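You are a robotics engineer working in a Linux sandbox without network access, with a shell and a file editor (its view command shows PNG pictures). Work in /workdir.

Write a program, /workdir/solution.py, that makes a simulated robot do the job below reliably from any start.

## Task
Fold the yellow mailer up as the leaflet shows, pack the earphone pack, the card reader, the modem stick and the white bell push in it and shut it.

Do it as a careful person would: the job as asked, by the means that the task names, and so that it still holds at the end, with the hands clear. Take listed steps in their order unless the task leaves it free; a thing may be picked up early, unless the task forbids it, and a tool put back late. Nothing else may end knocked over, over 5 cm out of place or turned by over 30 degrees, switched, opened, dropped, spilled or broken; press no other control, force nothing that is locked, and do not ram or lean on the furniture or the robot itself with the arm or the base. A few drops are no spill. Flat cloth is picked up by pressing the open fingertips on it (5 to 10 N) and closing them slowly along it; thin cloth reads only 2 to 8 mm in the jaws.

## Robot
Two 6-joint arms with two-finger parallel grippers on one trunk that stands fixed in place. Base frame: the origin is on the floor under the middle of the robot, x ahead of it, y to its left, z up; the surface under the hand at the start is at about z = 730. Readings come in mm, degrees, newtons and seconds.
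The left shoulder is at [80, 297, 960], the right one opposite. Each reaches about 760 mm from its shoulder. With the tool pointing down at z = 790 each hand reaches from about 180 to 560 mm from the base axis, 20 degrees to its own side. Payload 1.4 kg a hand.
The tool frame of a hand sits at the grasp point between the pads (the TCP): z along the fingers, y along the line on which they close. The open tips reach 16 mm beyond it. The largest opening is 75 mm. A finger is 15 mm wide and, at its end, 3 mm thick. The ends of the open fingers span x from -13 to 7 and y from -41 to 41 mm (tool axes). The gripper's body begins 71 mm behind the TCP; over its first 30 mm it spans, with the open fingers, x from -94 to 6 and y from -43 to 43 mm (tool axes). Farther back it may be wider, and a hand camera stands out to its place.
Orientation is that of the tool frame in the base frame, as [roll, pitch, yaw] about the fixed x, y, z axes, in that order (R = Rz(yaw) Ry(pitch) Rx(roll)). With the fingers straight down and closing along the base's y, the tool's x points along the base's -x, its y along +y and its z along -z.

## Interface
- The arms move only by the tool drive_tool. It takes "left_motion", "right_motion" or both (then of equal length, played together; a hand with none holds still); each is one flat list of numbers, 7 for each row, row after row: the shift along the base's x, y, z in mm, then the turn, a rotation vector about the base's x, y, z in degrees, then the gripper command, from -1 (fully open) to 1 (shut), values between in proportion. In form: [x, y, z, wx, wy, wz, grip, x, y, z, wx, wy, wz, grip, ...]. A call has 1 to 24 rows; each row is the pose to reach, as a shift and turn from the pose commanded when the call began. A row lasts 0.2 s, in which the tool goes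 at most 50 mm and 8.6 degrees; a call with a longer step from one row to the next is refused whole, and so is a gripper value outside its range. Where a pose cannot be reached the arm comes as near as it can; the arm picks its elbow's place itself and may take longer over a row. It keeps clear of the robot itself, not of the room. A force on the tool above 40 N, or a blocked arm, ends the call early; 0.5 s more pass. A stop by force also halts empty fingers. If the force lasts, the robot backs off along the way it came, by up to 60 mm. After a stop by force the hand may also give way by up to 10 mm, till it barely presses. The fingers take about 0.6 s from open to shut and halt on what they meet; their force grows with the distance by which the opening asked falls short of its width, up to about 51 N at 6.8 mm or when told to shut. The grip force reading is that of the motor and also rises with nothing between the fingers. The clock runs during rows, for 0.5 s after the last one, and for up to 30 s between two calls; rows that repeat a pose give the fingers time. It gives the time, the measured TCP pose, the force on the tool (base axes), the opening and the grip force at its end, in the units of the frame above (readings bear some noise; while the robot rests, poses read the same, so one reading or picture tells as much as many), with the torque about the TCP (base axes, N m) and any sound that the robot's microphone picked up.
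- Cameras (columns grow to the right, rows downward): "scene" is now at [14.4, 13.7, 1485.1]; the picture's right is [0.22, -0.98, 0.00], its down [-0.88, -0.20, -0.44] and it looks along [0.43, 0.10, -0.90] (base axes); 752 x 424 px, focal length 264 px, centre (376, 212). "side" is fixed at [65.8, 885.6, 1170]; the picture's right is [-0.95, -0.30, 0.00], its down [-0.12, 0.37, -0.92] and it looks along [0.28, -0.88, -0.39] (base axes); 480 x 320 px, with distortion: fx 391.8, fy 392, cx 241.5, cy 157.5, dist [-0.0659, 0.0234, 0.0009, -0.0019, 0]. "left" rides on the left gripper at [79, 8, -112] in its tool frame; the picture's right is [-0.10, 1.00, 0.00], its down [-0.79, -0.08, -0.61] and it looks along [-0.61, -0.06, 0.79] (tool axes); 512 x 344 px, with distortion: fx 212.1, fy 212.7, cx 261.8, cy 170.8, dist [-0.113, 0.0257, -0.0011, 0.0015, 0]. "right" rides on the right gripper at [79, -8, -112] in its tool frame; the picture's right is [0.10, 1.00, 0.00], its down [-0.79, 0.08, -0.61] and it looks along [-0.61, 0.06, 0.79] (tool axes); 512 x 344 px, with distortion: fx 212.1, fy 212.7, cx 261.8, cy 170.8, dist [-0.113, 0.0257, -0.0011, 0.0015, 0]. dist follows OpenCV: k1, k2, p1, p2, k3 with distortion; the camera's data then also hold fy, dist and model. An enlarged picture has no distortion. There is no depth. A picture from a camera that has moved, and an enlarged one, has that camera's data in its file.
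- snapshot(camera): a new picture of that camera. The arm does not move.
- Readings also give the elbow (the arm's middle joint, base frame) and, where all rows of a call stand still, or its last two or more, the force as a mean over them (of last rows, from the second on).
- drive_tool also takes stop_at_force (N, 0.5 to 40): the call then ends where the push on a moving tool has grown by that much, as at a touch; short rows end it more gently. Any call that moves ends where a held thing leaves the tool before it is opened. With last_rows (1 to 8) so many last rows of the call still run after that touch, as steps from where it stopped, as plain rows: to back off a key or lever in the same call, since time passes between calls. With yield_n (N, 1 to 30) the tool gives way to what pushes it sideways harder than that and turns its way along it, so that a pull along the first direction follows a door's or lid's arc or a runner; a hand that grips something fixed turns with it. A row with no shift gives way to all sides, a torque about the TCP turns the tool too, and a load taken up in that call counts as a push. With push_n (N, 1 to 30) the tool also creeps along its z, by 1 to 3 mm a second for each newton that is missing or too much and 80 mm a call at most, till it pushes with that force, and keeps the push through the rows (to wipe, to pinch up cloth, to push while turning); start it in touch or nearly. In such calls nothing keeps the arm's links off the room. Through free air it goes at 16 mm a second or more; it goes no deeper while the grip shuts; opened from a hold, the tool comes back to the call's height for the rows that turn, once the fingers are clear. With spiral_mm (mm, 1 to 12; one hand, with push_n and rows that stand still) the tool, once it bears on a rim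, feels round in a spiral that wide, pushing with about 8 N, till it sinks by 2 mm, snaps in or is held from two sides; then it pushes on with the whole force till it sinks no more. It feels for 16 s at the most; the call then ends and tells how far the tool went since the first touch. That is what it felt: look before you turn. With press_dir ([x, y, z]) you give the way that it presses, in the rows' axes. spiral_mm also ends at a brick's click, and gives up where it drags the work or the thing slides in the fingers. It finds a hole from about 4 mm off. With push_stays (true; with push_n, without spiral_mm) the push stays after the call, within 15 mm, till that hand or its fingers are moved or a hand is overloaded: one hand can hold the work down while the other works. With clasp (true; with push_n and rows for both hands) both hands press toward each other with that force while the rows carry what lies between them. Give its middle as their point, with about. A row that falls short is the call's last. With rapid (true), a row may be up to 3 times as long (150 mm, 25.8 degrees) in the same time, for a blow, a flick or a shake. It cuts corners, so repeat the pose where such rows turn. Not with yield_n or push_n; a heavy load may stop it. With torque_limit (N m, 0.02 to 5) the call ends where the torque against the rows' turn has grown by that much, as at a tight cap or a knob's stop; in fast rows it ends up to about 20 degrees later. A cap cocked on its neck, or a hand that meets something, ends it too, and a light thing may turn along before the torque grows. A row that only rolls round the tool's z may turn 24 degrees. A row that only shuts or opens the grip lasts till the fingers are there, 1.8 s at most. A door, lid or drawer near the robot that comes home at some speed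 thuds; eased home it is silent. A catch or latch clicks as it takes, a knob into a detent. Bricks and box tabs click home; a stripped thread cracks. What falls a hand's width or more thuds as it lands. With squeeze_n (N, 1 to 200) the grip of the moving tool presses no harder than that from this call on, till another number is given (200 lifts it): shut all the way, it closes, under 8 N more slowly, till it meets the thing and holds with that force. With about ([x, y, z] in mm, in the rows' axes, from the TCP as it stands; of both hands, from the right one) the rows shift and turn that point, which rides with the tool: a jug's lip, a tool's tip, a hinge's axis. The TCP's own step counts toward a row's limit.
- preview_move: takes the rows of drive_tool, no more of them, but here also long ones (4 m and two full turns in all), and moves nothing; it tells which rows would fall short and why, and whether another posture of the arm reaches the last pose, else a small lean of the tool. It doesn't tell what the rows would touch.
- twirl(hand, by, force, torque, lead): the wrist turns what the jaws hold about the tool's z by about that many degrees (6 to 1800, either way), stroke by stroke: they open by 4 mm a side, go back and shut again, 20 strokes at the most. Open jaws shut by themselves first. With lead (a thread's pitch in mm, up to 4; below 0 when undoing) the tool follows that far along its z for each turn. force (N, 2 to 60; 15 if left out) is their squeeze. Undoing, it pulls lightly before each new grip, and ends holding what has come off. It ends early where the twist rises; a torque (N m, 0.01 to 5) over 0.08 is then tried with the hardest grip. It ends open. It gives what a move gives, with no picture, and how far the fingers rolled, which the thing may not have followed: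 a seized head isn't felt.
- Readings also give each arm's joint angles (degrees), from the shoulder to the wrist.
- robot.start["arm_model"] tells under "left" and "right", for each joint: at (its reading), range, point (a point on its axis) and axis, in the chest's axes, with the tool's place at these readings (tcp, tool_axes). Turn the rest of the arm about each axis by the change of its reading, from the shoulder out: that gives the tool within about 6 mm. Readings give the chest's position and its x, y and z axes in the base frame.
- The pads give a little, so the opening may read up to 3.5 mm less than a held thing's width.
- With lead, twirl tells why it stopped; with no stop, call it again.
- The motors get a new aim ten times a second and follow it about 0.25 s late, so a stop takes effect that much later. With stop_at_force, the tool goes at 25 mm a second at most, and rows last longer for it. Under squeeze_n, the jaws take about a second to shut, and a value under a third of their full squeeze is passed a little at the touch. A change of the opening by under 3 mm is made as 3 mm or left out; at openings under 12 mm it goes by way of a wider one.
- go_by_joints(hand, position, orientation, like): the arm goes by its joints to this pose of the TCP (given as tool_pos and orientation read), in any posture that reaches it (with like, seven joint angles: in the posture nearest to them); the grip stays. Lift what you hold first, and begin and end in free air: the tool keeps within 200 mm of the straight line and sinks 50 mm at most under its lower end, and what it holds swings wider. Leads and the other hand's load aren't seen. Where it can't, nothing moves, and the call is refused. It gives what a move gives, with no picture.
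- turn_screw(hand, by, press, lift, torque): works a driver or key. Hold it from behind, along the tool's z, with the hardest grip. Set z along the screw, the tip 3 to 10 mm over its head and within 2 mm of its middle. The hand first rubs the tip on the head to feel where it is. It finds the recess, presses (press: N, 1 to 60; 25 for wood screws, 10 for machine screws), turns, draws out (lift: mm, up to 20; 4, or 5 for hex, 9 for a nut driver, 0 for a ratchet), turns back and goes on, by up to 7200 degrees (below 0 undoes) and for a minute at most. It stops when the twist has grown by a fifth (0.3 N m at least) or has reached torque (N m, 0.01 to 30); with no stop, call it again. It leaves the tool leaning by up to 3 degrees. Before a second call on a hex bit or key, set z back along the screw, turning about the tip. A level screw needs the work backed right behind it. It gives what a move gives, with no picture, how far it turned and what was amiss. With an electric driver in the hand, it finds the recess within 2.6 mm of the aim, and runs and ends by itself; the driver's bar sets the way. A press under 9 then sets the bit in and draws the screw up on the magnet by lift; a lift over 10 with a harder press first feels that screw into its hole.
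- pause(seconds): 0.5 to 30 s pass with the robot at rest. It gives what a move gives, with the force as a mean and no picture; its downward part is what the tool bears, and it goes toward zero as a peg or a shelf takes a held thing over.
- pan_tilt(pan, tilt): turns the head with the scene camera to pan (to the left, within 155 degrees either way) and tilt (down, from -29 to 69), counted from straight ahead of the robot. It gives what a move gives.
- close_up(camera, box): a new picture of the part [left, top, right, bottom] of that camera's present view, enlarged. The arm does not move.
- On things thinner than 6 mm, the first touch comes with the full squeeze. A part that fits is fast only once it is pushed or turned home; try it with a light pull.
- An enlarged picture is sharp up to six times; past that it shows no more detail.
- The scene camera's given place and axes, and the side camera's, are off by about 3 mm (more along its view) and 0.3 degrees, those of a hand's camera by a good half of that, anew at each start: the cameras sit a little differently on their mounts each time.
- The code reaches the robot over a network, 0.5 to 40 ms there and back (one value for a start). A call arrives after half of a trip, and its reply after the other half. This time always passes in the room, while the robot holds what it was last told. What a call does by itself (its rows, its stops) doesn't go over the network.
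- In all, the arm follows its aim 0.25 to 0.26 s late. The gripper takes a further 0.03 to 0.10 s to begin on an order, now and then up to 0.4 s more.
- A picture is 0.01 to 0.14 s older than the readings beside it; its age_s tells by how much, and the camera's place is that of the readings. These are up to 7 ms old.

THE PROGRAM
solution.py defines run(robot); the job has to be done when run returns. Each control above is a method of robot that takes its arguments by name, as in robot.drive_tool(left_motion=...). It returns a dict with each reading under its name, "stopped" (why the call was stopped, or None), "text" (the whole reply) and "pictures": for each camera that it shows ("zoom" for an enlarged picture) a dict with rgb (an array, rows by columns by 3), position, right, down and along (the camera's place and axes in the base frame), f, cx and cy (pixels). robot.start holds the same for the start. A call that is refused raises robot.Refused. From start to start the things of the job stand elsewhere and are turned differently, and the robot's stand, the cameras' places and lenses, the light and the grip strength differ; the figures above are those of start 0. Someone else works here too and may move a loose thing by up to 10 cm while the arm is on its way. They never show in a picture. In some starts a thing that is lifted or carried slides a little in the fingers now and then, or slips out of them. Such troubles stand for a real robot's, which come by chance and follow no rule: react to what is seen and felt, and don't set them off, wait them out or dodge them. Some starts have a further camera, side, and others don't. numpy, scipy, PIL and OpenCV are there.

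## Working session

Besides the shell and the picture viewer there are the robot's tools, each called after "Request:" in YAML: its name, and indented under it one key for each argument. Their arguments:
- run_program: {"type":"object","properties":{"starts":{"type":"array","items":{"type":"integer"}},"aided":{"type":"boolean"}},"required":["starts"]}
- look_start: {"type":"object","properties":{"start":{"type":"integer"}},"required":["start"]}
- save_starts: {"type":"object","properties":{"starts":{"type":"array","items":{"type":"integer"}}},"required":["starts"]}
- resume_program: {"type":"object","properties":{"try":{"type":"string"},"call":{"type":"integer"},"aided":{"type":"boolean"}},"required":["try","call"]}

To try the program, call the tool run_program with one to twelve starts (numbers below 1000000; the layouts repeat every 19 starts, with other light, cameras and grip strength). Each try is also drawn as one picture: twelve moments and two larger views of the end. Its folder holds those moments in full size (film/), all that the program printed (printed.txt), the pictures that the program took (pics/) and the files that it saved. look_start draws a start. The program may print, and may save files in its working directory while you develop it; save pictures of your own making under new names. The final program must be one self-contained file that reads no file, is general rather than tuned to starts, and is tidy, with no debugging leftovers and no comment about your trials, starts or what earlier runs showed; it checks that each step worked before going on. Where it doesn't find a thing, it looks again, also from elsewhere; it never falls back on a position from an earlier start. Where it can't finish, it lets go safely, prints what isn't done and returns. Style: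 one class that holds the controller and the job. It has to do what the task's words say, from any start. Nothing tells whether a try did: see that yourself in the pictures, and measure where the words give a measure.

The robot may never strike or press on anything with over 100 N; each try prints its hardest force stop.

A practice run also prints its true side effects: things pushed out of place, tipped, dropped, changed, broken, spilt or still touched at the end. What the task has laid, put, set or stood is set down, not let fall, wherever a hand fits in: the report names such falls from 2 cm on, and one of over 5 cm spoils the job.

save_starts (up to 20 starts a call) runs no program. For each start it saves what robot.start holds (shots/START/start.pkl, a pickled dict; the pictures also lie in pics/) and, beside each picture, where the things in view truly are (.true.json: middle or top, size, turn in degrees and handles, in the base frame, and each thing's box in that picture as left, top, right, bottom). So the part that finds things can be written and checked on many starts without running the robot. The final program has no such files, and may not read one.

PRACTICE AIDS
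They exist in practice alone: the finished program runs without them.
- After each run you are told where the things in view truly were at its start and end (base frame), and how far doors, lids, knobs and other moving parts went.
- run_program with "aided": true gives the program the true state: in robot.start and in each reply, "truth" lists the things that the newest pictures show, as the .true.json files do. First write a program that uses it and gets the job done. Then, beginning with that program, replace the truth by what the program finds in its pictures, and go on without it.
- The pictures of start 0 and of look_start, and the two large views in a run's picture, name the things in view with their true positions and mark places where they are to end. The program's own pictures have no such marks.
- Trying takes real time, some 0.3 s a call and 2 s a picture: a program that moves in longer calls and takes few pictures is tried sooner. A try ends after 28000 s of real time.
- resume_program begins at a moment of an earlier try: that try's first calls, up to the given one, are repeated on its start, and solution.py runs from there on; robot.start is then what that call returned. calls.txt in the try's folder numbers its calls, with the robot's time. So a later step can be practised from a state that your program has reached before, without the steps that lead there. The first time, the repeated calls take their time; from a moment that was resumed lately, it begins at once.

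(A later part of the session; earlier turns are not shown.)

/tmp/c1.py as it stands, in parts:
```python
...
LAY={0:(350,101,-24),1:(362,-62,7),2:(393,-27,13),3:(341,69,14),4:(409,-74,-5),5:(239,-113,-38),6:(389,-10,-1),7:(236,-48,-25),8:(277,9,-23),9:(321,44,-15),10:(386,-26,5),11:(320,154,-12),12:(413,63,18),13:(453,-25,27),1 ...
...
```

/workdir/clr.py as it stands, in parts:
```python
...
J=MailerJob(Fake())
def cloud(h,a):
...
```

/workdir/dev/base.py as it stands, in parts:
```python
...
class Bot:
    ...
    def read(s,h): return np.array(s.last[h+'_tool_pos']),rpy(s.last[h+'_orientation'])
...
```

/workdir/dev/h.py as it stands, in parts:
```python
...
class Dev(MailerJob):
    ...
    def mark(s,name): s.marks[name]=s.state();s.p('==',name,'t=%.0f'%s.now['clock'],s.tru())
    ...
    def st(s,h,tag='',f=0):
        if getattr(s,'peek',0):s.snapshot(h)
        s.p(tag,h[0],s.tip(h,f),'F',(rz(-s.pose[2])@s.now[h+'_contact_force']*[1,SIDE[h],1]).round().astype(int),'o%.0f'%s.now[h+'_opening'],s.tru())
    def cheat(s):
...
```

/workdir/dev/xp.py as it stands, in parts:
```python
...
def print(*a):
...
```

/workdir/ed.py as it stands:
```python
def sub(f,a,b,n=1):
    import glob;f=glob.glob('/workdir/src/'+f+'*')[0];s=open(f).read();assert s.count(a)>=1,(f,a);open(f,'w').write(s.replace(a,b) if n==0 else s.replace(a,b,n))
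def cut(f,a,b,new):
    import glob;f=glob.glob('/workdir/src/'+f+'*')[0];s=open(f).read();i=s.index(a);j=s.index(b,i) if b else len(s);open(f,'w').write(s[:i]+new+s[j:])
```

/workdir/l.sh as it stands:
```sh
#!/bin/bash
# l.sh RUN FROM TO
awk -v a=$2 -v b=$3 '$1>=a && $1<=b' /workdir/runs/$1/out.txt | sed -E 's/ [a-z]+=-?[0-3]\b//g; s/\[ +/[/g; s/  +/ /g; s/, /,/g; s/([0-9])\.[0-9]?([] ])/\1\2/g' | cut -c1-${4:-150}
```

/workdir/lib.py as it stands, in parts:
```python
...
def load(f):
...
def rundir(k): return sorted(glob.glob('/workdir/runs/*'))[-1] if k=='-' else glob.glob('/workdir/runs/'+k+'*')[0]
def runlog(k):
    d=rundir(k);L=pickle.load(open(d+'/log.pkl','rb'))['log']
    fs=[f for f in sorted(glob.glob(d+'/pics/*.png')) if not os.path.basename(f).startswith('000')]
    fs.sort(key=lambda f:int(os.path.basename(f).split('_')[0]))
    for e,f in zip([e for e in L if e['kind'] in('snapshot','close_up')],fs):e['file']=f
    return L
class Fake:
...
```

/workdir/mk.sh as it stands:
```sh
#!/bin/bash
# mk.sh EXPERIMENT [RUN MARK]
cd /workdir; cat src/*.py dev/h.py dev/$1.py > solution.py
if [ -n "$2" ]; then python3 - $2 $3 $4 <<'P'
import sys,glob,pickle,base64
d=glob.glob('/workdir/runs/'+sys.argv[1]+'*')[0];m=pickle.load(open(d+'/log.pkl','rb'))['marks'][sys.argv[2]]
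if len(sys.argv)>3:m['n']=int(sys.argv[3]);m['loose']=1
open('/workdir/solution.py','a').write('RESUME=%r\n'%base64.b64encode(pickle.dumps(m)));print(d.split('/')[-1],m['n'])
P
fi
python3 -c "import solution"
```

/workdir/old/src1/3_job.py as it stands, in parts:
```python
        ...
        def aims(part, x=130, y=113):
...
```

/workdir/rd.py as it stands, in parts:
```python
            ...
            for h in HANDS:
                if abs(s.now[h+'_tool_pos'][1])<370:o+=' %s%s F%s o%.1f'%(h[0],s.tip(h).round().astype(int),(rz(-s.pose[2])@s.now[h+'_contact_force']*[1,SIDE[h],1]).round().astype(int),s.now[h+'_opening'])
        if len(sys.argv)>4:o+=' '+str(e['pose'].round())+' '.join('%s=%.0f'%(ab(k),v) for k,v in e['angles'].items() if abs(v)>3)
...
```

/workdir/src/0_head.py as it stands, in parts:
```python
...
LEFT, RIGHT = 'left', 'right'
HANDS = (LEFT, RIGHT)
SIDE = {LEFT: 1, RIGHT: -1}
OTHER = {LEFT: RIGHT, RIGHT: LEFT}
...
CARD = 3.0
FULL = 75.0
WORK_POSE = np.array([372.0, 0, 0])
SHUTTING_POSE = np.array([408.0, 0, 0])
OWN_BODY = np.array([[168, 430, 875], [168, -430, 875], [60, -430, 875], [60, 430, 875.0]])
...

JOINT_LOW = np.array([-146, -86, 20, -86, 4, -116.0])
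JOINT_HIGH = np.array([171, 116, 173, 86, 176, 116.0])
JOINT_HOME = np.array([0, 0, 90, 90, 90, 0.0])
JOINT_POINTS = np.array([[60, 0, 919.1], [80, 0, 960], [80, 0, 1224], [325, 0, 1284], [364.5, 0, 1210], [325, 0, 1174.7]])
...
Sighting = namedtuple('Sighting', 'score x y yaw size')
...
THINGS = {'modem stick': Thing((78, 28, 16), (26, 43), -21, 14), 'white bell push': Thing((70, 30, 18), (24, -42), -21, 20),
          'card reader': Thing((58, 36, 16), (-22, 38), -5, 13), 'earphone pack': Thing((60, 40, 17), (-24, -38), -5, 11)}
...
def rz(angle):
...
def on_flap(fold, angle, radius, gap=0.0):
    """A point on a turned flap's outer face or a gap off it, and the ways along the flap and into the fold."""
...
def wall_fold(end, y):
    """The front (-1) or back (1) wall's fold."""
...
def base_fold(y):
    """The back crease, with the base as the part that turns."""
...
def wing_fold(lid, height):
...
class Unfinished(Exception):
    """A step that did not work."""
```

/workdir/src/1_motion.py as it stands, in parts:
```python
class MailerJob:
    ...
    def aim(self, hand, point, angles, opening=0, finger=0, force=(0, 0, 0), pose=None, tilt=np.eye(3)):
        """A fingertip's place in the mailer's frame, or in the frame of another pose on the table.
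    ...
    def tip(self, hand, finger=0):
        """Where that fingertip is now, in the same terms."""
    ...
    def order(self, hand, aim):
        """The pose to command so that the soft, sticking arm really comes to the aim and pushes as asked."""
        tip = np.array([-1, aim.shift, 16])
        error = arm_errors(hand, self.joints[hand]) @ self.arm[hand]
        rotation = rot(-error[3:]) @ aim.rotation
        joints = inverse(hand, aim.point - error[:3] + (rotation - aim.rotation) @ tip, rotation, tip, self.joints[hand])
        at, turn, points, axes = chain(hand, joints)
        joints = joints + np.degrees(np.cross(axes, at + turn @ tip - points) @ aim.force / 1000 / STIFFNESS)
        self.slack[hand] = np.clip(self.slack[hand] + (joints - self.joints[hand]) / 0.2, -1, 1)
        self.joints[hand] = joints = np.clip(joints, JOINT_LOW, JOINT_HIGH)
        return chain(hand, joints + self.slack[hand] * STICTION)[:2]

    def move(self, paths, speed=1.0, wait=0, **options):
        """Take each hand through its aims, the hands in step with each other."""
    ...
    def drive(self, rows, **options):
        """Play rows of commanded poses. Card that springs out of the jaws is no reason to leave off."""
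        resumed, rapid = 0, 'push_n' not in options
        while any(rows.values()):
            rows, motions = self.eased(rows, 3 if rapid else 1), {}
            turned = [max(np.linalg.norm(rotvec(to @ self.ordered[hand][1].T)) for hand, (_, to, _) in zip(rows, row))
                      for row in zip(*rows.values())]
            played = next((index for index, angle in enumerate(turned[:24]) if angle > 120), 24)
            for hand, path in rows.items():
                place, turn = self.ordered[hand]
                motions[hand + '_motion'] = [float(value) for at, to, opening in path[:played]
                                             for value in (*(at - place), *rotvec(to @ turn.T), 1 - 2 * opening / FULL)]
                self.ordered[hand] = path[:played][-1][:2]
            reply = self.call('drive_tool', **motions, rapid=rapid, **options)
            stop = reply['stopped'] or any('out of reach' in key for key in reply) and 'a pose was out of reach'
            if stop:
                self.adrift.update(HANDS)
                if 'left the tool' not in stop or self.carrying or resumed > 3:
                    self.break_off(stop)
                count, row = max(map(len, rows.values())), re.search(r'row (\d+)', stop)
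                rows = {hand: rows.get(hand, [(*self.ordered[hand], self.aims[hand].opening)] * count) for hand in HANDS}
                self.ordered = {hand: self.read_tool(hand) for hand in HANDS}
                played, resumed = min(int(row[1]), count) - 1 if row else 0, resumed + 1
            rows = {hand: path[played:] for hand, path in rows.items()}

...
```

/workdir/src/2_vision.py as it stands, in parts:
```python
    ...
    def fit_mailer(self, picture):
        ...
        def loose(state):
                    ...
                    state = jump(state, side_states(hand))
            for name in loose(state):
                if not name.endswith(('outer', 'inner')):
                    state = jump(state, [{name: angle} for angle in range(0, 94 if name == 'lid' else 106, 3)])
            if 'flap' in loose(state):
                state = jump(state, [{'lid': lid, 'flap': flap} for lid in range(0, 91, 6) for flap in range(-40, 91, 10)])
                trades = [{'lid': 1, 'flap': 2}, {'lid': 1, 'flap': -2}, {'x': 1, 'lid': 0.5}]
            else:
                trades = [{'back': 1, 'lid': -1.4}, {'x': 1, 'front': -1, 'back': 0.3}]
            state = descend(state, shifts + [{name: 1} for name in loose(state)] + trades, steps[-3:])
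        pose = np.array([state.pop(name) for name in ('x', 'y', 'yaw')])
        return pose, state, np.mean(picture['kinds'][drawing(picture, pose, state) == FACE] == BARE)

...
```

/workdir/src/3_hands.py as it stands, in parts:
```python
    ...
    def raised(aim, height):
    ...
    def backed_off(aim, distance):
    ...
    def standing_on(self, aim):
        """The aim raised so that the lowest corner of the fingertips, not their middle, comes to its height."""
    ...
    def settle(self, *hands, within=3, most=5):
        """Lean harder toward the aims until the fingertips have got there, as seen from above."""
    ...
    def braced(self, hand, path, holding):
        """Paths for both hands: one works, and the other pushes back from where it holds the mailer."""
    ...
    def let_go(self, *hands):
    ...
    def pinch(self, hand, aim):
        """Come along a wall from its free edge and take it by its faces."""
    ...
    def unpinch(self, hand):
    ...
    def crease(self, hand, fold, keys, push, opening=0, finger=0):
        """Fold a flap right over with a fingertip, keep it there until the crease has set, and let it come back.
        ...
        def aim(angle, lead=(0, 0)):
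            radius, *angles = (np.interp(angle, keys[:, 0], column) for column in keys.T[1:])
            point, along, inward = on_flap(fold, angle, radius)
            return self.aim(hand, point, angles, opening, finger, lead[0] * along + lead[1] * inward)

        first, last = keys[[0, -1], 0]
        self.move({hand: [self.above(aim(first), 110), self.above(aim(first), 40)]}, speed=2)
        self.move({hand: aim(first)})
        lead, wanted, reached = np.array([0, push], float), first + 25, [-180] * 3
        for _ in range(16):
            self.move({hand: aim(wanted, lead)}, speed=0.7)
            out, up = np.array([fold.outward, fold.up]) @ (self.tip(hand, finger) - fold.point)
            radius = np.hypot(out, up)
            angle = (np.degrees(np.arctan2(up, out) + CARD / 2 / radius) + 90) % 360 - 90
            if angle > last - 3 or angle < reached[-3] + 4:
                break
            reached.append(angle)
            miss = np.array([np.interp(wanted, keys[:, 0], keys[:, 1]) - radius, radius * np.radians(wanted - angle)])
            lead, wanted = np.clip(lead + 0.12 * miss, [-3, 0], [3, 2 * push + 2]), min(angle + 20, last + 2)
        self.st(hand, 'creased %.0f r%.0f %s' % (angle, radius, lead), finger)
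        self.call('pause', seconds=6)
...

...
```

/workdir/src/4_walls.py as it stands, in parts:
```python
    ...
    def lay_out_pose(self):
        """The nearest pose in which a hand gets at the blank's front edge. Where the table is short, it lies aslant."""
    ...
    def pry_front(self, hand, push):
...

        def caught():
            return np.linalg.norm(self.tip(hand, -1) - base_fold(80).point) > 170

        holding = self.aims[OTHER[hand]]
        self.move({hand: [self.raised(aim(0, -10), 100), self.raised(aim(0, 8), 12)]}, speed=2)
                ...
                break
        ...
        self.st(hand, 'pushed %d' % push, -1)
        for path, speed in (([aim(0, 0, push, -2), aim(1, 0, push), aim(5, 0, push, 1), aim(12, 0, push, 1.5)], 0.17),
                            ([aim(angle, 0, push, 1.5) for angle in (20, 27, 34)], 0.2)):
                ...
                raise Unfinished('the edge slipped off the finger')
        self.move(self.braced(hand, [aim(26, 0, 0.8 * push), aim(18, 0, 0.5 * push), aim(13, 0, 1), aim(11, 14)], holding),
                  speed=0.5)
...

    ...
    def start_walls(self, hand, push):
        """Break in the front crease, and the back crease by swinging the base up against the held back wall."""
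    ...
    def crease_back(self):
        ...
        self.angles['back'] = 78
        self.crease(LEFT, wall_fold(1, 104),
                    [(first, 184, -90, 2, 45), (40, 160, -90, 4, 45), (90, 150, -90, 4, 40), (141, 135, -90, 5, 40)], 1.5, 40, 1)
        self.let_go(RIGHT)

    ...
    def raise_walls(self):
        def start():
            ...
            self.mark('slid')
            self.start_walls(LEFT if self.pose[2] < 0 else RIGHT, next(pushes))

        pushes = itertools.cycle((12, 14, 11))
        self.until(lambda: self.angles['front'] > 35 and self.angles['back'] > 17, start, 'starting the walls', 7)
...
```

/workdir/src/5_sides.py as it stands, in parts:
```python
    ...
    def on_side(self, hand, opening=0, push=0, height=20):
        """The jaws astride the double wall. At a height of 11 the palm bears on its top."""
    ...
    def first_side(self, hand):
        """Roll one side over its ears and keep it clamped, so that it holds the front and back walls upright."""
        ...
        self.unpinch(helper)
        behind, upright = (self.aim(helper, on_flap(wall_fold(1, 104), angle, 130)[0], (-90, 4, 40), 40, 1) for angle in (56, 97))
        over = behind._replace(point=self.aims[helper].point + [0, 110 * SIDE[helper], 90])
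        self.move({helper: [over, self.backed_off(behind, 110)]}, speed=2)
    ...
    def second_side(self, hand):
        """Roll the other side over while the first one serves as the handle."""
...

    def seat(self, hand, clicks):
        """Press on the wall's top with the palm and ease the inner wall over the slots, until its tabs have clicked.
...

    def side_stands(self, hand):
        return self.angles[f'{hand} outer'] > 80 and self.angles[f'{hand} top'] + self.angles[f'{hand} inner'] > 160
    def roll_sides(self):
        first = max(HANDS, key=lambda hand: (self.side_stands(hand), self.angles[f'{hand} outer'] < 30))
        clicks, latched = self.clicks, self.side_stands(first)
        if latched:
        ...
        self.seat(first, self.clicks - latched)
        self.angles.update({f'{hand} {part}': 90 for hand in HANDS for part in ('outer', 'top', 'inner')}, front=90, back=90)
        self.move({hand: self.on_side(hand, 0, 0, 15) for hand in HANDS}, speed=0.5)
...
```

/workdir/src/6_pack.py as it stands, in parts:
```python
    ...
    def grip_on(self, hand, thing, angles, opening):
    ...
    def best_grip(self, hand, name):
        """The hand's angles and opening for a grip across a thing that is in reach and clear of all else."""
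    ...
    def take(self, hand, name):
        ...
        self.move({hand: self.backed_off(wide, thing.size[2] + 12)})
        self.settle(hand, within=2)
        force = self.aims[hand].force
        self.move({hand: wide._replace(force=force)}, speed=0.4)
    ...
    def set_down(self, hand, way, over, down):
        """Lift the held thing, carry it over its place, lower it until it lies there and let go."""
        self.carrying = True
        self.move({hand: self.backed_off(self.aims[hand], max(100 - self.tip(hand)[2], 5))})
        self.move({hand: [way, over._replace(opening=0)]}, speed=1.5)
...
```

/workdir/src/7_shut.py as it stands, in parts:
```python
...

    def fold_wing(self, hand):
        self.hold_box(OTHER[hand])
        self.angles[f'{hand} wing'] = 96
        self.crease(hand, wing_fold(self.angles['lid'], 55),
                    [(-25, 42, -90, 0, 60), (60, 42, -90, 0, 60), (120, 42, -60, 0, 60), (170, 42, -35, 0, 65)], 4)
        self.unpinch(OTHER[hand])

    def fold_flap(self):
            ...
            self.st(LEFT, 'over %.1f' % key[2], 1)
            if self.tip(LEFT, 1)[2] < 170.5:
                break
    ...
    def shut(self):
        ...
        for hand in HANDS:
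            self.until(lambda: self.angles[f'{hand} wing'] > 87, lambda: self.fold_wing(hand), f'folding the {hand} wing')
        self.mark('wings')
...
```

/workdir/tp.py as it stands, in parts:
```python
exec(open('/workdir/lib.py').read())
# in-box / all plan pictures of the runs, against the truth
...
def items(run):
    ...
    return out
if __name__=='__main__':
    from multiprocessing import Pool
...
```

```bash
cd /workdir && grep -h HEARD runs/06*/out.txt runs/05*/out.txt | cut -d' ' -f2- | sort | uniq -c; ./l.sh 068_start32 245 351 130 | grep -v STOP | head -60; ./l.sh 068_start19 253 297 130| grep -v STOP
```

```text
     15 HEARD click, click
      1 HEARD thud
245 == first t=387 M[375,1,732],1,t1 ba=83 fr=91 lfea=92 lin=34 lto=20 rbea=90 rfea=90 rin=110 rou=90 rto=70
247 miss 8 l [8 44 45 ] F [-3 6 3] o54 M[373,2,732],1,t1 lbea=91 lfea=92 lin=80 lou=90 lto=42 rbea=90 rfea=90 rin=110 rou=90 rto=7
248 miss 11 l [7 54 30] F [-1 1 4] o48 M[372,3,732],2,t1 lbea=89 lfea=92 lin=96 lou=88 lto=42 rbea=90 rfea=90 rin=109 rou=90 rto=7
248 b125 l [7 54 30] F [-1 1 4] o48 M[372,3,732],2,t1 lbea=89 lfea=92 lin=96 lou=88 lto=42 rbea=90 rfea=90 rin=109 rou=90 rto=71
250 b180 l [10 92 8] F [-1 -1 1] o10 M[373,2,732],1,t1 lbea=90 lfea=90 lin=120 lou=90 lto=60 rbea=90 rfea=90 rin=108 rou=90 rto=72
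251 squeezed l [9 97 8 ] F [1 -2 5] o9 M[373,2,732],1,t1 lbea=90 lfea=90 lin=120 lou=90 lto=60 rbea=90 rfea=90 rin=108 rou=90 rto=
257 seat 12 l [14 95 9] F [-5 3 22] o9 M[373,1,732],1,t1 lbea=90 lfea=90 lin=108 lou=90 lto=72 rbea=90 rfea=90 rin=105 rou=90 rto=
263 seat 14 l [15 93 9 ] F [-2 5 26] o10 M[374,1,732],1,t0 lbea=91 lfea=91 lin=110 lou=90 lto=69 rbea=90 rfea=90 rin=103 rou=90 rt
269 HEARD click,click
269 seat 16 l [16 94 8] F [-5 4 27] o9 M[374,0,732],1,t0 lbea=90 lfea=90 lin=110 lou=90 lto=70 rbea=90 rfea=90 rin=100 rou=90 rto=
273 home l [20 93 12] F [-3 3 6] o9 M[374,0,731],1,t0 lbea=90 lfea=90 lin=110 lou=90 lto=70 rbea=90 rfea=90 rin=100 rou=90 rto=80
273 == second t=438 M[374,0,731],1,t0 lbea=90 lfea=90 lin=110 lou=90 lto=70 rbea=90 rfea=90 rin=100 rou=90 rto=80
279 seat 12 r [19 95 8] F [-6 3 26] o9 M[374,0,731],1,t0 lbea=90 lfea=90 lin=110 lou=90 lto=70 rbea=90 rfea=90 rin=89 rou=90 rto=9
285 seat 14 r [16 95 6] F [-6 4 30] o9 M[374,0,731],1,t0 lbea=90 lfea=90 lin=110 lou=90 lto=70 rbea=90 rfea=90 rin=90 rou=90 rto=9
291 seat 16 r [17 95 4] F [-4 3 29] o9 M[374,0,731],1,t0 lbea=90 lfea=90 lin=110 lou=90 lto=70 rbea=90 rfea=90 rin=89 rou=90 rto=9
297 seat 18 r [16 95 3] F [-5 4 33] o9 M[374,0,731],1,t0 lbea=90 lfea=90 lin=110 lou=90 lto=70 rbea=90 rfea=90 rin=89 rou=90 rto=9
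301 home r [21 95 11] F [-5 4 11] o8 M[374,0,731],1,t0 lbea=90 lfea=90 lin=110 lou=90 lto=70 rbea=90 rfea=90 rin=89 rou=90 rto=92
308 look [-3 -3 0] M[345,57,731],-3,t0 fr=91 lbea=89 lfea=89 lin=68 lou=52 lto=40 
309 look [-3 -3 0] M[345,57,731],-3,t0 fr=91 lbea=89 lfea=89 lin=68 lou=52 lto=40 
316 carried l [-62 22 34] F [1 1 5] o2 M[376,2,732],0,t0 ba=88 fr=90 lbea=89 lfea=89 lin=68 lou=52 lto=40 rfea=90 rin=89 rto=90
321 look [-4 -2 1] M[376,2,731],0,t0 lfea=89 lin=68 lou=52 lto=40 rfea=90 rin=89 rou=90 rto=90 !!rfea=97/90
324 == first t=511 M[375,4,732],1,t0 ba=88 fr=90 lbea=89 rbea=90 rfea=90 rin=90 rou=90 rto=91
326 miss 12 l [5 45 45 ] F [-3 5 1] o54 M[375,4,731],1,t0 lbea=90 lfea=90 lin=78 lou=90 lto=44 rbea=90 rfea=90 rin=90 rou=90 rto=9
327 miss 15 l [5 55 30] F [-2 3 2] o50 M[375,4,732],1,t0 lbea=89 lfea=89 lin=90 lou=86 lto=50 rbea=90 rfea=90 rin=90 rou=90 rto=91
327 b121 l [5 55 30] F [-2 3 2] o50 M[375,4,732],1,t0 lbea=89 lfea=89 lin=90 lou=86 lto=50 rbea=90 rfea=90 rin=90 rou=90 rto=91
328 b180 l [7 91 6] F [2 -5 0] o10 M[375,4,731],1,t0 lbea=90 lfea=90 lin=117 lou=90 lto=62 rbea=90 rfea=90 rin=90 rou=90 rto=91
329 squeezed l [7 96 6] F [0 -3 5] o8 M[375,4,731],1,t0 lbea=90 lfea=90 lin=118 lou=90 lto=62 rbea=90 rfea=90 rin=90 rou=90 rto=91
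334 HEARD click,click
336 seat 12 l [15 95 8] F [-5 4 26] o9 M[378,4,731],1,t0 lbea=90 lfea=90 lin=100 lou=90 lto=80 rbea=90 rfea=90 rin=90 rou=90 rto=9
340 home l [18 97 10] F [-4 1 10] o9 M[378,4,731],1,t0 lbea=90 lfea=90 lin=96 lou=90 lto=84 rbea=90 rfea=90 rin=90 rou=90 rto=91
340 == second t=541 M[378,4,731],1,t0 lbea=90 lfea=90 lin=96 lou=90 lto=84 rbea=90 rfea=90 rin=90 rou=90 rto=91
344 home r [24 94 11] F [-6 4 11] o9 M[379,4,731],1,t0 lbea=90 lfea=90 lin=96 lou=90 lto=84 rbea=90 rfea=90 rin=87 rou=90 rto=93
351 look [-4 -1 1] M[380,4,731],1,t0 lfea=90 lin=96 lou=90 lto=83 rfea=90 rin=88 rou=90 rto=92 !!rfea=97/90
351 == s4 t=553 M[380,4,731],1,t0 lfea=90 lin=96 lou=90 lto=83 rfea=90 rin=88 rou=90 rto=92
253 == first t=380 M[372,-17,732],-1,t0 ba=87 fr=91 lbea=90 lfea=90 lin=109 lou=90 lto=71 rfea=95
254 lifted l [16 98 38] F [3 -4 -5] o9 M[370,-14,755],0,t3 ba=87 fr=91 lbea=90 lfea=90 lin=109 lou=90 lto=71 rfea=95
258 down l [18 96 17] F [0 0 13] o9 M[374,-16,733],0,t1 ba=87 fr=91 lbea=90 lfea=90 lin=109 lou=90 lto=71 rin=6 rou=13 rto=7
259 miss 3 r [15 122 107 ] F [1 3 3] o60 M[374,-16,734],0,t1 lbea=90 lfea=90 lin=108 lou=90 lto=72 rbea=93 rfea=95 rin=6 rou=74 rt
260 miss 4 r [15 62 92] F [0 3 -3] o62 M[374,-16,732],0,t0 lbea=90 lfea=90 lin=109 lou=90 lto=71 rbea=94 rfea=95 rin=12 rou=90 rto
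260 b54 r [15 62 92] F [0 3 -3] o62 M[374,-16,732],0,t0 lbea=90 lfea=90 lin=109 lou=90 lto=71 rbea=94 rfea=95 rin=12 rou=90 rto=52
263 b180 r [13 88 12] F [-1 -1 3] o10 M[376,-13,731],0,t0 lbea=90 lfea=90 lin=108 lou=90 lto=72 rbea=90 rfea=90 rin=109 rou=90 rto
264 squeezed r [12 94 11] F [-1 -3 6] o8 M[376,-13,731],0,t0 lbea=90 lfea=90 lin=108 lou=90 lto=72 rbea=90 rfea=90 rin=110 rou=90 
270 seat 12 r [16 94 9] F [-6 4 27] o9 M[376,-12,731],0,t0 lbea=90 lfea=90 lin=108 lou=90 lto=72 rbea=90 rfea=90 rin=102 rou=90 rt
272 HEARD click,click
276 seat 14 r [13 92 7] F [-6 6 28] o10 M[376,-12,731],0,t0 lbea=90 lfea=90 lin=108 lou=90 lto=72 rbea=90 rfea=90 rin=90 rou=90 rt
280 home r [18 93 11 ] F [-4 4 10] o9 M[376,-12,731],0,t0 lbea=90 lfea=90 lin=108 lou=90 lto=72 rbea=90 rfea=90 rin=90 rou=90 rto=
280 == second t=428 M[376,-12,731],0,t0 lbea=90 lfea=90 lin=108 lou=90 lto=72 rbea=90 rfea=90 rin=90 rou=90 rto=91
282 HEARD click,click
286 seat 12 l [19 98 10] F [-2 2 20] o9 M[376,-12,732],0,t0 lbea=90 lfea=90 lin=90 lou=90 lto=90 rbea=90 rfea=90 rin=90 rou=90 rto
290 home l [20 97 11] F [-2 3 6] o9 M[376,-12,731],0,t0 lbea=90 lfea=90 lin=90 lou=90 lto=91 rbea=90 rfea=90 rin=90 rou=90 rto=91
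297 look [4 3 0] M[377,-12,731],0,t0 lfea=90 lou=90 lto=89 rbea=90 rfea=90 rin=90 rou=90 rto=90 !!lfea=95/90 rbea=95/90 rfea=98/90
297 == s4 t=450 M[377,-12,731],0,t0 lfea=90 lou=90 lto=89 rbea=90 rfea=90 rin=90 rou=90 rto=90
```

```bash
cd /workdir && cp -r src old/src068 && cat > /tmp/e1.py <<'E'
import sys;sys.path.insert(0,'/workdir')
from ed import *
# 1
cut('6',"        self.carrying = True\n","        self.settle(hand, within=2)\n        self.move({hand: down",'''        self.carrying, width = True, self.now[hand + '_opening']
        for path, speed in (([self.backed_off(self.aims[hand], max(100 - self.tip(hand)[2], 5))], 1),
                            ([way, over], 1.5), ([self.backed_off(down, 26)], 0.8)):
            self.move({hand: [aim._replace(opening=0) for aim in path]}, speed=speed)
            if self.now[hand + '_opening'] < width - 4:
                self.carrying = False
                raise Unfinished('it has slipped in the fingers')
''')
# 2
sub('3',"lead, wanted, reached = np.array([0, push], float), first + 25, [-180] * 3","lead, asked, wanted, reached = np.array([0, push], float), first, first + 25, [-180] * 3")
sub('3',"self.move({hand: aim(wanted, lead)}, speed=0.7)","self.move({hand: [aim(key, lead) for key in keys[:, 0] if asked < key < wanted] + [aim(wanted, lead)]}, speed=0.7)")
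sub('3',"            lead, wanted = np.clip(lead + 0.12 * miss, [-3, 0], [3, 2 * push + 2]), min(angle + 20, last + 2)","            lead, asked, wanted = np.clip(lead + 0.12 * miss, [-3, 0], [3, 2 * push + 2]), wanted, min(angle + 20, last + 2)")
cut('4',"        self.crease(LEFT, wall_fold(1, 104),","        self.let_go(RIGHT)",'''        self.crease(LEFT, wall_fold(1, 104), [(first, 184, -90, 2, 45), (first + 2, 160, -90, 2, 45), (40, 156, -90, 4, 45),
                                              (90, 150, -90, 4, 40), (141, 135, -90, 5, 40)], 1.5, 55, 1)
''')
# 3
sub('0',"JOINT_LOW = np.array([-146, -86, 20, -86, 4, -116.0])","JOINT_LOW = np.array([-146, -86, 36, -86, 4, -116.0])")
sub('0',"JOINT_HOME =","ELBOW_SPARE = np.array([0, 0, 8, 0, 0, 0.0])\nJOINT_HOME =")
sub('1',"joints = np.clip(joints, JOINT_LOW, JOINT_HIGH)","joints = np.clip(joints, JOINT_LOW - ELBOW_SPARE, JOINT_HIGH)")
# 4
sub('5',"""        behind, upright = (self.aim(helper, on_flap(wall_fold(1, 104), angle, 130)[0], (-90, 4, 40), 40, 1) for angle in (56, 97))
""","""        behind, upright = (self.aim(helper, on_flap(wall_fold(1, 104), angle, 130)[0], (-90, 4, 40), 55, 1)
                           for angle in (min(self.angles['back'] - 12, 58), 97))
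""")
# 5
cut('5',"    def seat(self","    def side_stands",'''    def seat(self, hands, clicks):
        """Press on each wall's top with the palm and ease its inner wall over the slots, until so many tabs have clicked.

        Shut all the way, the jaws would take the tabs past the slots.
        """
        for (opening, push), hand in itertools.product(((9.3, 12), (10.3, 14), (8.3, 16), (9.8, 17), (11, 18), (8.8, 18)), hands):
            if self.clicks >= clicks:
                break
            self.move({hand: [self.on_side(hand, 0, 0, 22), self.on_side(hand, 16.5, 0, 18)]}, wait=3)
            self.move({hand: self.on_side(hand, 16.5, push - 4, 11)}, speed=0.3, wait=1)
            for key in ((opening + 3.1, push - 4), (opening, push - 4), (opening, push), (opening - 3.1, push)):
                self.move({hand: self.on_side(hand, *key, 11)}, wait=4)
            self.st(hand, 'seat %d' % push)
            self.move({hand: self.on_side(hand, 0, 4, 11)}, speed=0.4)
        for hand in hands:
            self.move({hand: self.on_side(hand, 13, 4, 11)}, wait=4)
            self.move({hand: self.on_side(hand, 13, 15, 11)}, speed=0.3, wait=2)
            self.move({hand: self.on_side(hand, 0, 4, 11)}, wait=4)
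            self.st(hand, 'home')

''')
cut('5',"        clicks, latched = self.clicks, self.side_stands(first)","        self.angles.update({f'{hand} {part}': 90",'''        loose = [hand for hand in (OTHER[first], first) if not self.side_stands(hand)]
        clicks = self.clicks + TABS * len(loose)
        if first in loose:
            self.first_side(first)
        else:
            self.pinch(first, self.on_side(first))
        self.mark('first')
        self.second_side(OTHER[first])
        self.mark('second')
        self.seat(loose, clicks)
''')
sub('0',"FULL = 75.0\n","FULL = 75.0\nTABS = 2\n")
# 6
cut('7',"        self.crease(hand, wing_fold","        self.unpinch(OTHER[hand])",'''        self.crease(hand, wing_fold(self.angles['lid'] + 7, 52),
                    [(-35, 44, -90, 0, 60), (60, 44, -90, 0, 60), (120, 44, -60, 0, 60), (176, 43, -35, 0, 65)], 4)
''')
sub('7',"f'folding the {hand} wing')","f'folding the {hand} wing', 4)")
# 7
sub('7',"< 170.5:","< 173:")
# 8
cut('4',"        def caught():","        holding = self.aims","")
cut('4',"        for path, speed in (([aim(0, 0, push, -2)","        self.move(self.braced(hand, [aim(26",'''        self.move(self.braced(hand, [aim(0, 0, push, -2), aim(1, 0, push), aim(5, 0, push, 1), aim(12, 0, push, 1.5)], holding),
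                  speed=0.17)
        self.st(hand, 'lift', -1)
        if np.linalg.norm(self.tip(hand, -1) - base_fold(80).point) < 168:
            self.move(self.braced(hand, [self.raised(self.aims[hand], 30)], holding))
            raise Unfinished('the edge slipped off the finger')
        self.move(self.braced(hand, [aim(angle, 0, push, 1.5) for angle in (20, 27, 34)], holding), speed=0.2)
        self.st(hand, 'lift', -1)
''')
sub('4',"self.start_walls(LEFT if self.pose[2] < 0 else RIGHT, next(pushes))","self.start_walls(LEFT if self.pose[2] < 0 else RIGHT, next(pushes) + abs(self.pose[2]) / 25)")
sub('4',"pushes = itertools.cycle((12, 14, 11))","pushes = itertools.cycle((12, 13.5, 10.5))")
sub('2',"trades = [{'back': 1, 'lid': -1.4}, {'x': 1, 'front': -1, 'back': 0.3}]","trades = [{'x': 1, 'front': -1, 'back': 0.3}] + [{'back': 1, 'lid': -1.4}] * ('lid' in loose(state))")
E
python3 /tmp/e1.py; ./mk.sh s1; ./l.sh 068_start19 405 487 125 | grep -v STOP| cut -c1-125; cat tv.py | head -30
```

```text
405 packed e 0.62(408,-34,90)e(6,2,-1) [-24 16 -72 -11]
405 == s5 t=576 M[408,4,731],0,t0 lfea=90 lin=90 lou=90 lto=89 rfea=90 rin=90 rou=90 rto=90
420 creased 174 r39 [0 2] l [50 48 119] F [-3 2 4] o0 M[412,4,731],0,t0 fr=90 lbea=90 lin=90 lto=89 lwi=161 rfea=90 rin=90 ro
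428 look [3 4 0] M[412,4,731],0,t0 lbea=90 lfea=90 lin=90 lou=90 lto=89 lwi=96 rfea=90 rou=90 rto=90 !!lfea=95/90 rfea=98/90 
443 creased 173 r42 [0 2] r [49 45 121 ] F [-3 2 -1] o0 M[412,4,731],0,t0 fr=90 lfea=90 lin=90 lou=90 lto=89 rbea=90 rin=90 r
451 look [4 4 0] M[412,3,731],0,t0 lbea=90 lfea=90 lin=90 lou=90 lto=89 lwi=96 rfea=90 rou=90 rto=90 rwi=97 !!lfea=95/90 rfea
451 == wings t=651 M[412,3,731],0,t0 lbea=90 lfea=90 lin=90 lou=90 lto=89 lwi=96 rfea=90 rou=90 rto=90 rwi=97
460 bent l [14 26 186] F [0 -1 9] o2 M[415,4,731],0,t0 fl=74 fr=90 lwi=96 li=10 rbea=90 rfea=90 rin=90 rou=90 rto=90 rwi=97
461 over 9 l [12 24 186] F [0 0 9] o2 M[415,4,731],0,t0 fl=74 fr=90 lwi=96 li=11 rbea=90 rfea=90 rin=90 rou=90 rto=90 rwi=97
462 over 8 l [17 25 177] F [-3 3 8] o13 M[415,4,731],0,t0 fl=99 fr=90 lwi=96 li=9 rbea=90 rfea=90 rin=90 rou=90 rto=90 rwi=97
463 over 7 l [19 26 170] F [-2 -1 4] o22 M[415,4,731],0,t0 fl=113 fr=90 lto=89 lwi=96 li=9 rbea=90 rfea=90 rin=90 rou=90 rto=
471 look [4 4 0] M[415,4,731],0,t0 lbea=90 lfea=90 lin=90 lou=90 lto=89 lwi=96 rfea=90 rou=90 rto=90 rwi=96 !!lfea=95/90 rfea
471 == flap t=692 M[415,4,731],0,t0 lbea=90 lfea=90 lin=90 lou=90 lto=89 lwi=96 rfea=90 rou=90 rto=90 rwi=96
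474 roll6 l [30 45 173] F [3 0 2] o57 M[414,4,731],1,t0 ba=90 fl=80 lbea=90 lfea=90 lin=90 lou=90 lto=89 lwi=96 li=9 rwi=96
475 roll9 l [18 45 158] F [6 1 2] o52 M[414,4,731],1,t0 ba=91 fl=100 lbea=90 lfea=90 lin=90 lou=90 lto=89 lwi=96 li=16 rwi=96
476 roll12 l [8 45 152 ] F [5 1 4] o44 M[413,5,731],1,t0 ba=91 fl=111 lbea=90 lfea=90 lin=90 lou=90 lto=89 lwi=96 li=22 rwi=9
477 roll25 l [-9 45 138] F [4 1 2] o44 M[413,5,731],1,t0 ba=91 fl=112 fr=90 lbea=90 lfea=90 lin=90 lou=90 lto=89 lwi=96 li=34
478 roll42 l [-27 46 118] F [3 -1 1] o44 M[414,5,731],1,t0 ba=91 fl=111 fr=90 lbea=90 lfea=90 lin=90 lou=90 lto=89 lwi=96 li=
479 roll56 l [-37 47 97] F [0 0 3] o43 M[416,6,731],0,t0 ba=91 fl=110 fr=90 lbea=90 lfea=90 lin=90 lou=90 lto=89 lwi=96 li=63
480 roll67 l [-41 47 86] F [0 1 6] o42 M[419,5,731],0,t0 ba=91 fl=107 fr=90 lbea=90 lfea=90 lin=90 lou=90 lto=89 lwi=96 li=70
480 tucked l [-41 47 86] F [0 1 6] o42 M[419,5,731],0,t0 ba=91 fl=107 fr=90 lbea=90 lfea=90 lin=90 lou=90 lto=89 lwi=96 li=70
484 shut l [-32 49 66] F [1 1 15] o58 M[420,5,731],0,t0 ba=91 fl=89 fr=89 lbea=90 lfea=90 lin=90 lou=90 lto=89 lwi=96 li=90
487 look [2 4 0] M[420,5,731],0,t0 lbea=90 lfea=90 lin=90 lou=90 lto=89 lwi=96 rfea=90 rin=90 rou=90 rto=89 !!lfea=95/90 rfea
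487 == s6 t=725 M[420,5,731],0,t0 lbea=90 lfea=90 lin=90 lou=90 lto=89 lwi=96 rfea=90 rin=90 rou=90 rto=89
487 end t=725 real=1610
exec(open('lib.py').read())
import time
D=pickle.load(open('set.pkl','rb'));sel=eval('list(range(len(D)))['+sys.argv[1]+']') if ':' in sys.argv[1] else eval('['+sys.argv[1]+']')
ab=lambda k:''.join(w[0] for w in k.split()[:-1])+k.split()[-1][:2]
def one(i):
    d=D[i];s=MailerJob(Fake());p=load(d['file']);p=s.with_kinds(displaced(p,d['err'],p['position']))
    s.pose=d['prior'].copy();s.angles.update({k:v for k,v in d['angles'].items() if k in s.angles});t=time.time()
    for h in HANDS:
        if max(d['A'].get(h+' '+k,0) for k in('top','outer','inner'))>15 and s.angles[h+' top']<15:s.angles.update({h+' outer':51,h+' top':40,h+' inner':60})
        elif s.angles[h+' top']<15:s.angles.update({h+' outer':0,h+' top':0,h+' inner':0})
    pose,A,c=s.fit_mailer(p)
    o='%d %s %d %s c%.2f %.0fs '%(i,d['run'][:3],d['n'],pose-d['pose'],c,time.time()-t)+' '.join('%s=%.0f/%.0f'%(ab(k),A[k],v) for k,v in d['A'].items() if abs(A[k]-v)>3 and not(k[-3:]in('top','ner') and v>78))+' | '+' '.join('%s=%.0f'%(ab(k),v) for k,v in A.items() if k not in d['A'] and abs(v)>3 and (' ' not in k or abs(v-90)>5))
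    lab=drawing(p,pose,A);im=p['rgb'].copy();im[lab==3]=(255,0,255);im[lab==2]=im[lab==2]//2+np.uint8([0,100,127])
    return o,im,p['kinds']
from multiprocessing import Pool
cv2.setNumThreads(0)
R=Pool(2).map(one,sel)
for r in R:print(r[0])
ims=[r[1] for r in R][:6]
if len(ims)<4:ims+=[np.uint8([[0,0,0],[150,150,150],[255,0,0],[0,255,0],[0,0,255]])[r[2]] for r in R]
ims+=[ims[0]*0]*(len(ims)%2)
cv2.imwrite('v/a.png',np.vstack([np.hstack(ims[i:i+2]) for i in range(0,len(ims),2)])[:,:,::-1])
```

```bash
cd /workdir && cat > /tmp/q.py <<'E'
exec(open('/workdir/lib.py').read())
def show(run,a,b,keys,hands=HANDS,f=0):
    L=pickle.load(open(rundir(run)+'/log.pkl','rb'))['log'];s=MailerJob(Fake())
    for e in L:
        if a<=e['n']<=b and 'now' in e and e['kind'] in('drive_tool','pause'):
            s.now=e['now'];s.arm=e['arm'];s.pose=e['pose'];o='%d'%e['n']
            for h in hands:o+=' %s%s F%s'%(h[0],s.tip(h,f).round().astype(int),(rz(-s.pose[2])@s.now[h+'_contact_force']*[1,SIDE[h],1]).round().astype(int))
            for t in e['truth'] or []:
                if 'now' in t and t['name'][14:] in keys:o+=' %s=%.0f'%(t['name'][14:][:3]+t['name'][-2:],t['now'])
            print(re.sub(' +',' ',o).replace('[ ','['))
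if __name__=='__main__':show(sys.argv[1],int(sys.argv[2]),int(sys.argv[3]),sys.argv[4].split(','),[h for h in HANDS if h[0] in sys.argv[5]],int(sys.argv[6]) if len(sys.argv)>6 else 0)
E
cp /tmp/q.py q.py; python3 q.py 068_start32 460 520 "lid,left lid wing,back wall" l | grep -v "l\[-6" | head -34
```

```text
460 l[83 160 134] F[8 3 -1] lefng=0 bacll=90
461 l[83 126 116] F[-3 0 0] lefng=0
462 l[54 129 113] F[10 1 -1] lefng=10
463 l[43 123 120] F[10 4 -2] lefng=14
464 l[39 116 123] F[9 4 -3] lefng=17
465 l[37 110 123] F[7 3 1] lefng=20
466 l[35 105 124] F[10 5 -1] lefng=25
467 l[35 99 124] F[9 5 0] lefng=28
468 l[38 92 127] F[12 6 -2] lefng=30
469 l[42 85 129] F[11 6 -2] lefng=38 lidid=13
470 l[49 79 131] F[7 9 0] lefng=52 lidid=12
471 l[62 74 131] F[4 9 3] lefng=67 lidid=11
472 l[61 74 131] F[3 10 3] lefng=67 lidid=11
473 l[34 99 124] F[-1 0 2] lefng=56
474 l[6 181 171] F[5 1 -2] lefng=40 bacll=91
475 l[6 180 171] F[0 0 -2] lefng=40 bacll=91
476 l[6 180 171] F[1 0 -1] lefng=40 bacll=91
477 l[6 180 171] F[1 0 -2] lefng=40
478 l[-111 406 170] F[-6 -3 -2] lefng=40
480 l[-109 402 170] F[-3 -2 -1] lidid=1 bacll=91
481 l[-109 402 170] F[-3 -3 -1] bacll=91 lidid=1
482 l[-109 402 170] F[-3 -1 -1] bacll=91 lidid=1
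483 l[-109 402 170] F[-3 -2 -1] bacll=91 lidid=1
484 l[76 158 138] F[11 4 -2] lefng=40 bacll=91
485 l[78 125 120] F[5 1 0] lefng=40
486 l[40 127 112] F[8 1 -3] lefng=40
487 l[26 116 118] F[8 3 -1] lefng=54
488 l[21 104 116] F[6 4 -1] lefng=70
489 l[18 94 115] F[7 3 -2] lefng=84
490 l[17 83 115] F[5 1 -3] lefng=100
491 l[21 71 117] F[3 1 -2] lefng=115
492 l[29 59 119] F[-2 3 0] lefng=130 lidid=-3
493 l[40 52 119] F[-2 2 3] lefng=145 lidid=-4
494 l[52 48 121] F[-7 5 2] lefng=159 lidid=-4
```

```bash
cd /workdir && python3 - <<'E'
from ed import *
sub('7',"wing_fold(self.angles['lid'] + 7, 52)","wing_fold(max(self.angles['lid'] + 2, 8), 52)")
sub('7',"(176, 43, -35, 0, 65)","(179, 43, -35, 0, 65)")
sub('7',"    def fold_wing(self, hand):\n","    def fold_wing(self, hand):\n        \"\"\"Fold a wing in. The lid leans forward under the push, and the crease with it.\"\"\"\n")
E
cat > /tmp/c10.py <<'E'
exec(open('/tmp/c1.py').read().split("if __name__")[0])
import json
class K(MailerJob):
    def call(s,c,**a):return {'text':''}
for k in range(19):
    s=K(Fake());s.pose=np.array(LAY[k],float);s.lay_out_pose()
    T={}
    for f in glob.glob(f'/workdir/shots/{k}/pics/*.true.json'):
        d=json.load(open(f));d=d if isinstance(d,list) else d.get('things',d)
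        for t in d:
            if t['name'] in THINGS:T[t['name']]=t
    for n,t in T.items():s.things[n]=Sighting(1,*t['centre'][:2],t['yaw']%180,THINGS[n].size)
    o=''
    for n,t in s.things.items():
        h=LEFT if t.y>0 else RIGHT
        try:a,op=s.best_grip(h,n);g=s.grip_on(h,t,a,op);o+=' %s(%d,%d)%s'%(n[0],t.x,t.y,tuple(int(v) for v in a))+('!skew' if (a[0]-SIDE[h]*t.yaw+1)%180>2 else '')
        except Unfinished as e:o+=' %s(%d,%d) OUT'%(n[0],t.x,t.y)
    hh=OTHER[LEFT if s.lay_out_pose()[2]<0 else RIGHT];s.pose=s.lay_out_pose();J.pose=s.pose
    print(k,o.replace(', ',','),'hold e%d'%cloud(hh,s.standing_on(s.aim(hh,(108,25,3),(-90,12,35))))[1][2])
E
python3 /tmp/c10.py
```

```text
0  e(523,-226)(-101,0,12) c(410,-378)(-65,0,12) m(354,401)(86,0,12) w(247,320)(52,0,-12)!skew hold e96
1  e(345,-421)(-10,0,12) c(473,-358)(-61,0,12) m(595,179)(-70,0,27) w(476,193)(52,0,27) hold e66
2  e(358,-360)(78,0,12) c(565,-293)(-69,0,12) m(506,327)(56,0,12) w(399,404)(-42,0,27) hold e69
3  e(355,-269)(10,0,12) c(558,-220)(-94,0,12) m(464,338)(-42,0,12) w(566,408)(-34,0,27) hold e110
4  e(264,-315)(-75,0,12) c(438,-457)(-48,0,12) m(370,271)(-105,0,12) w(521,169)(-83,0,27) hold e58
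5  e(518,-387)(35,0,12) c(185,-451)(-7,14,-24)!skew m(391,305)(60,0,12) w(287,239)(-66,0,27) hold e132
6  e(549,-370)(-3,0,12) c(543,-234)(-106,0,12) m(475,277)(-90,0,12) w(624,239)(-41,0,27) hold e54
7  e(321,-312)(-106,0,12) c(200,-342)(-65,14,-24)!skew m(410,236)(-62,0,12) w(465,358)(-88,0,27) hold e132
8  e(411,-306)(-38,0,12) c(295,-327)(-54,0,12) m(587,292)(-29,0,42) w(393,301)(-28,0,27) hold e127
9  e(381,-282)(31,0,12) c(554,-252)(-88,0,12) m(501,260)(-19,0,12) w(260,365)(4,0,-12) hold e112
10  e(257,-233)(45,0,-12) c(569,-214)(40,0,12) m(561,332)(-44,0,12) w(293,274)(-27,0,0) hold e57
11  e(459,-227)(-88,0,12) c(497,-76)(-13,0,12) m(529,350)(-1,0,12) w(459,457)(80,0,27) hold e111
12  e(655,-254)(-82,-14,27) c(517,-279)(-57,0,12) m(415,426)(60,0,12) w(542,350)(-85,0,27) hold e77
13  e(639,-379)(67,0,42) c(541,-305)(-97,0,12) m(498,336)(15,0,12) w(698,233)(11,0,42) hold e65
14  e(453,-464)(-14,0,12) c(362,-412)(-17,0,12) m(512,214)(-16,0,12) w(391,333)(-91,0,27) hold e107
15  e(651,-327)(-68,-14,27)!skew c(579,-275)(-69,0,12) m(676,110)(34,14,42) w(494,168)(43,0,27) hold e50
16  e(562,-298)(24,0,12) c(449,-277)(-76,0,12) m(435,344)(24,0,12) w(458,445)(-26,0,27) hold e101
17  e(434,-368)(-27,0,12) c(516,-239)(-56,0,12) m(305,356)(-66,0,12) w(408,220)(-77,0,27) hold e121
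18  e(531,-455)(-56,0,12) c(540,-300)(-71,0,12) m(444,311)(-50,0,12) w(278,375)(-13,0,-12) hold e130
```

```bash
cd /workdir && ./mk.sh s1 && nproc
```

```text
2
```

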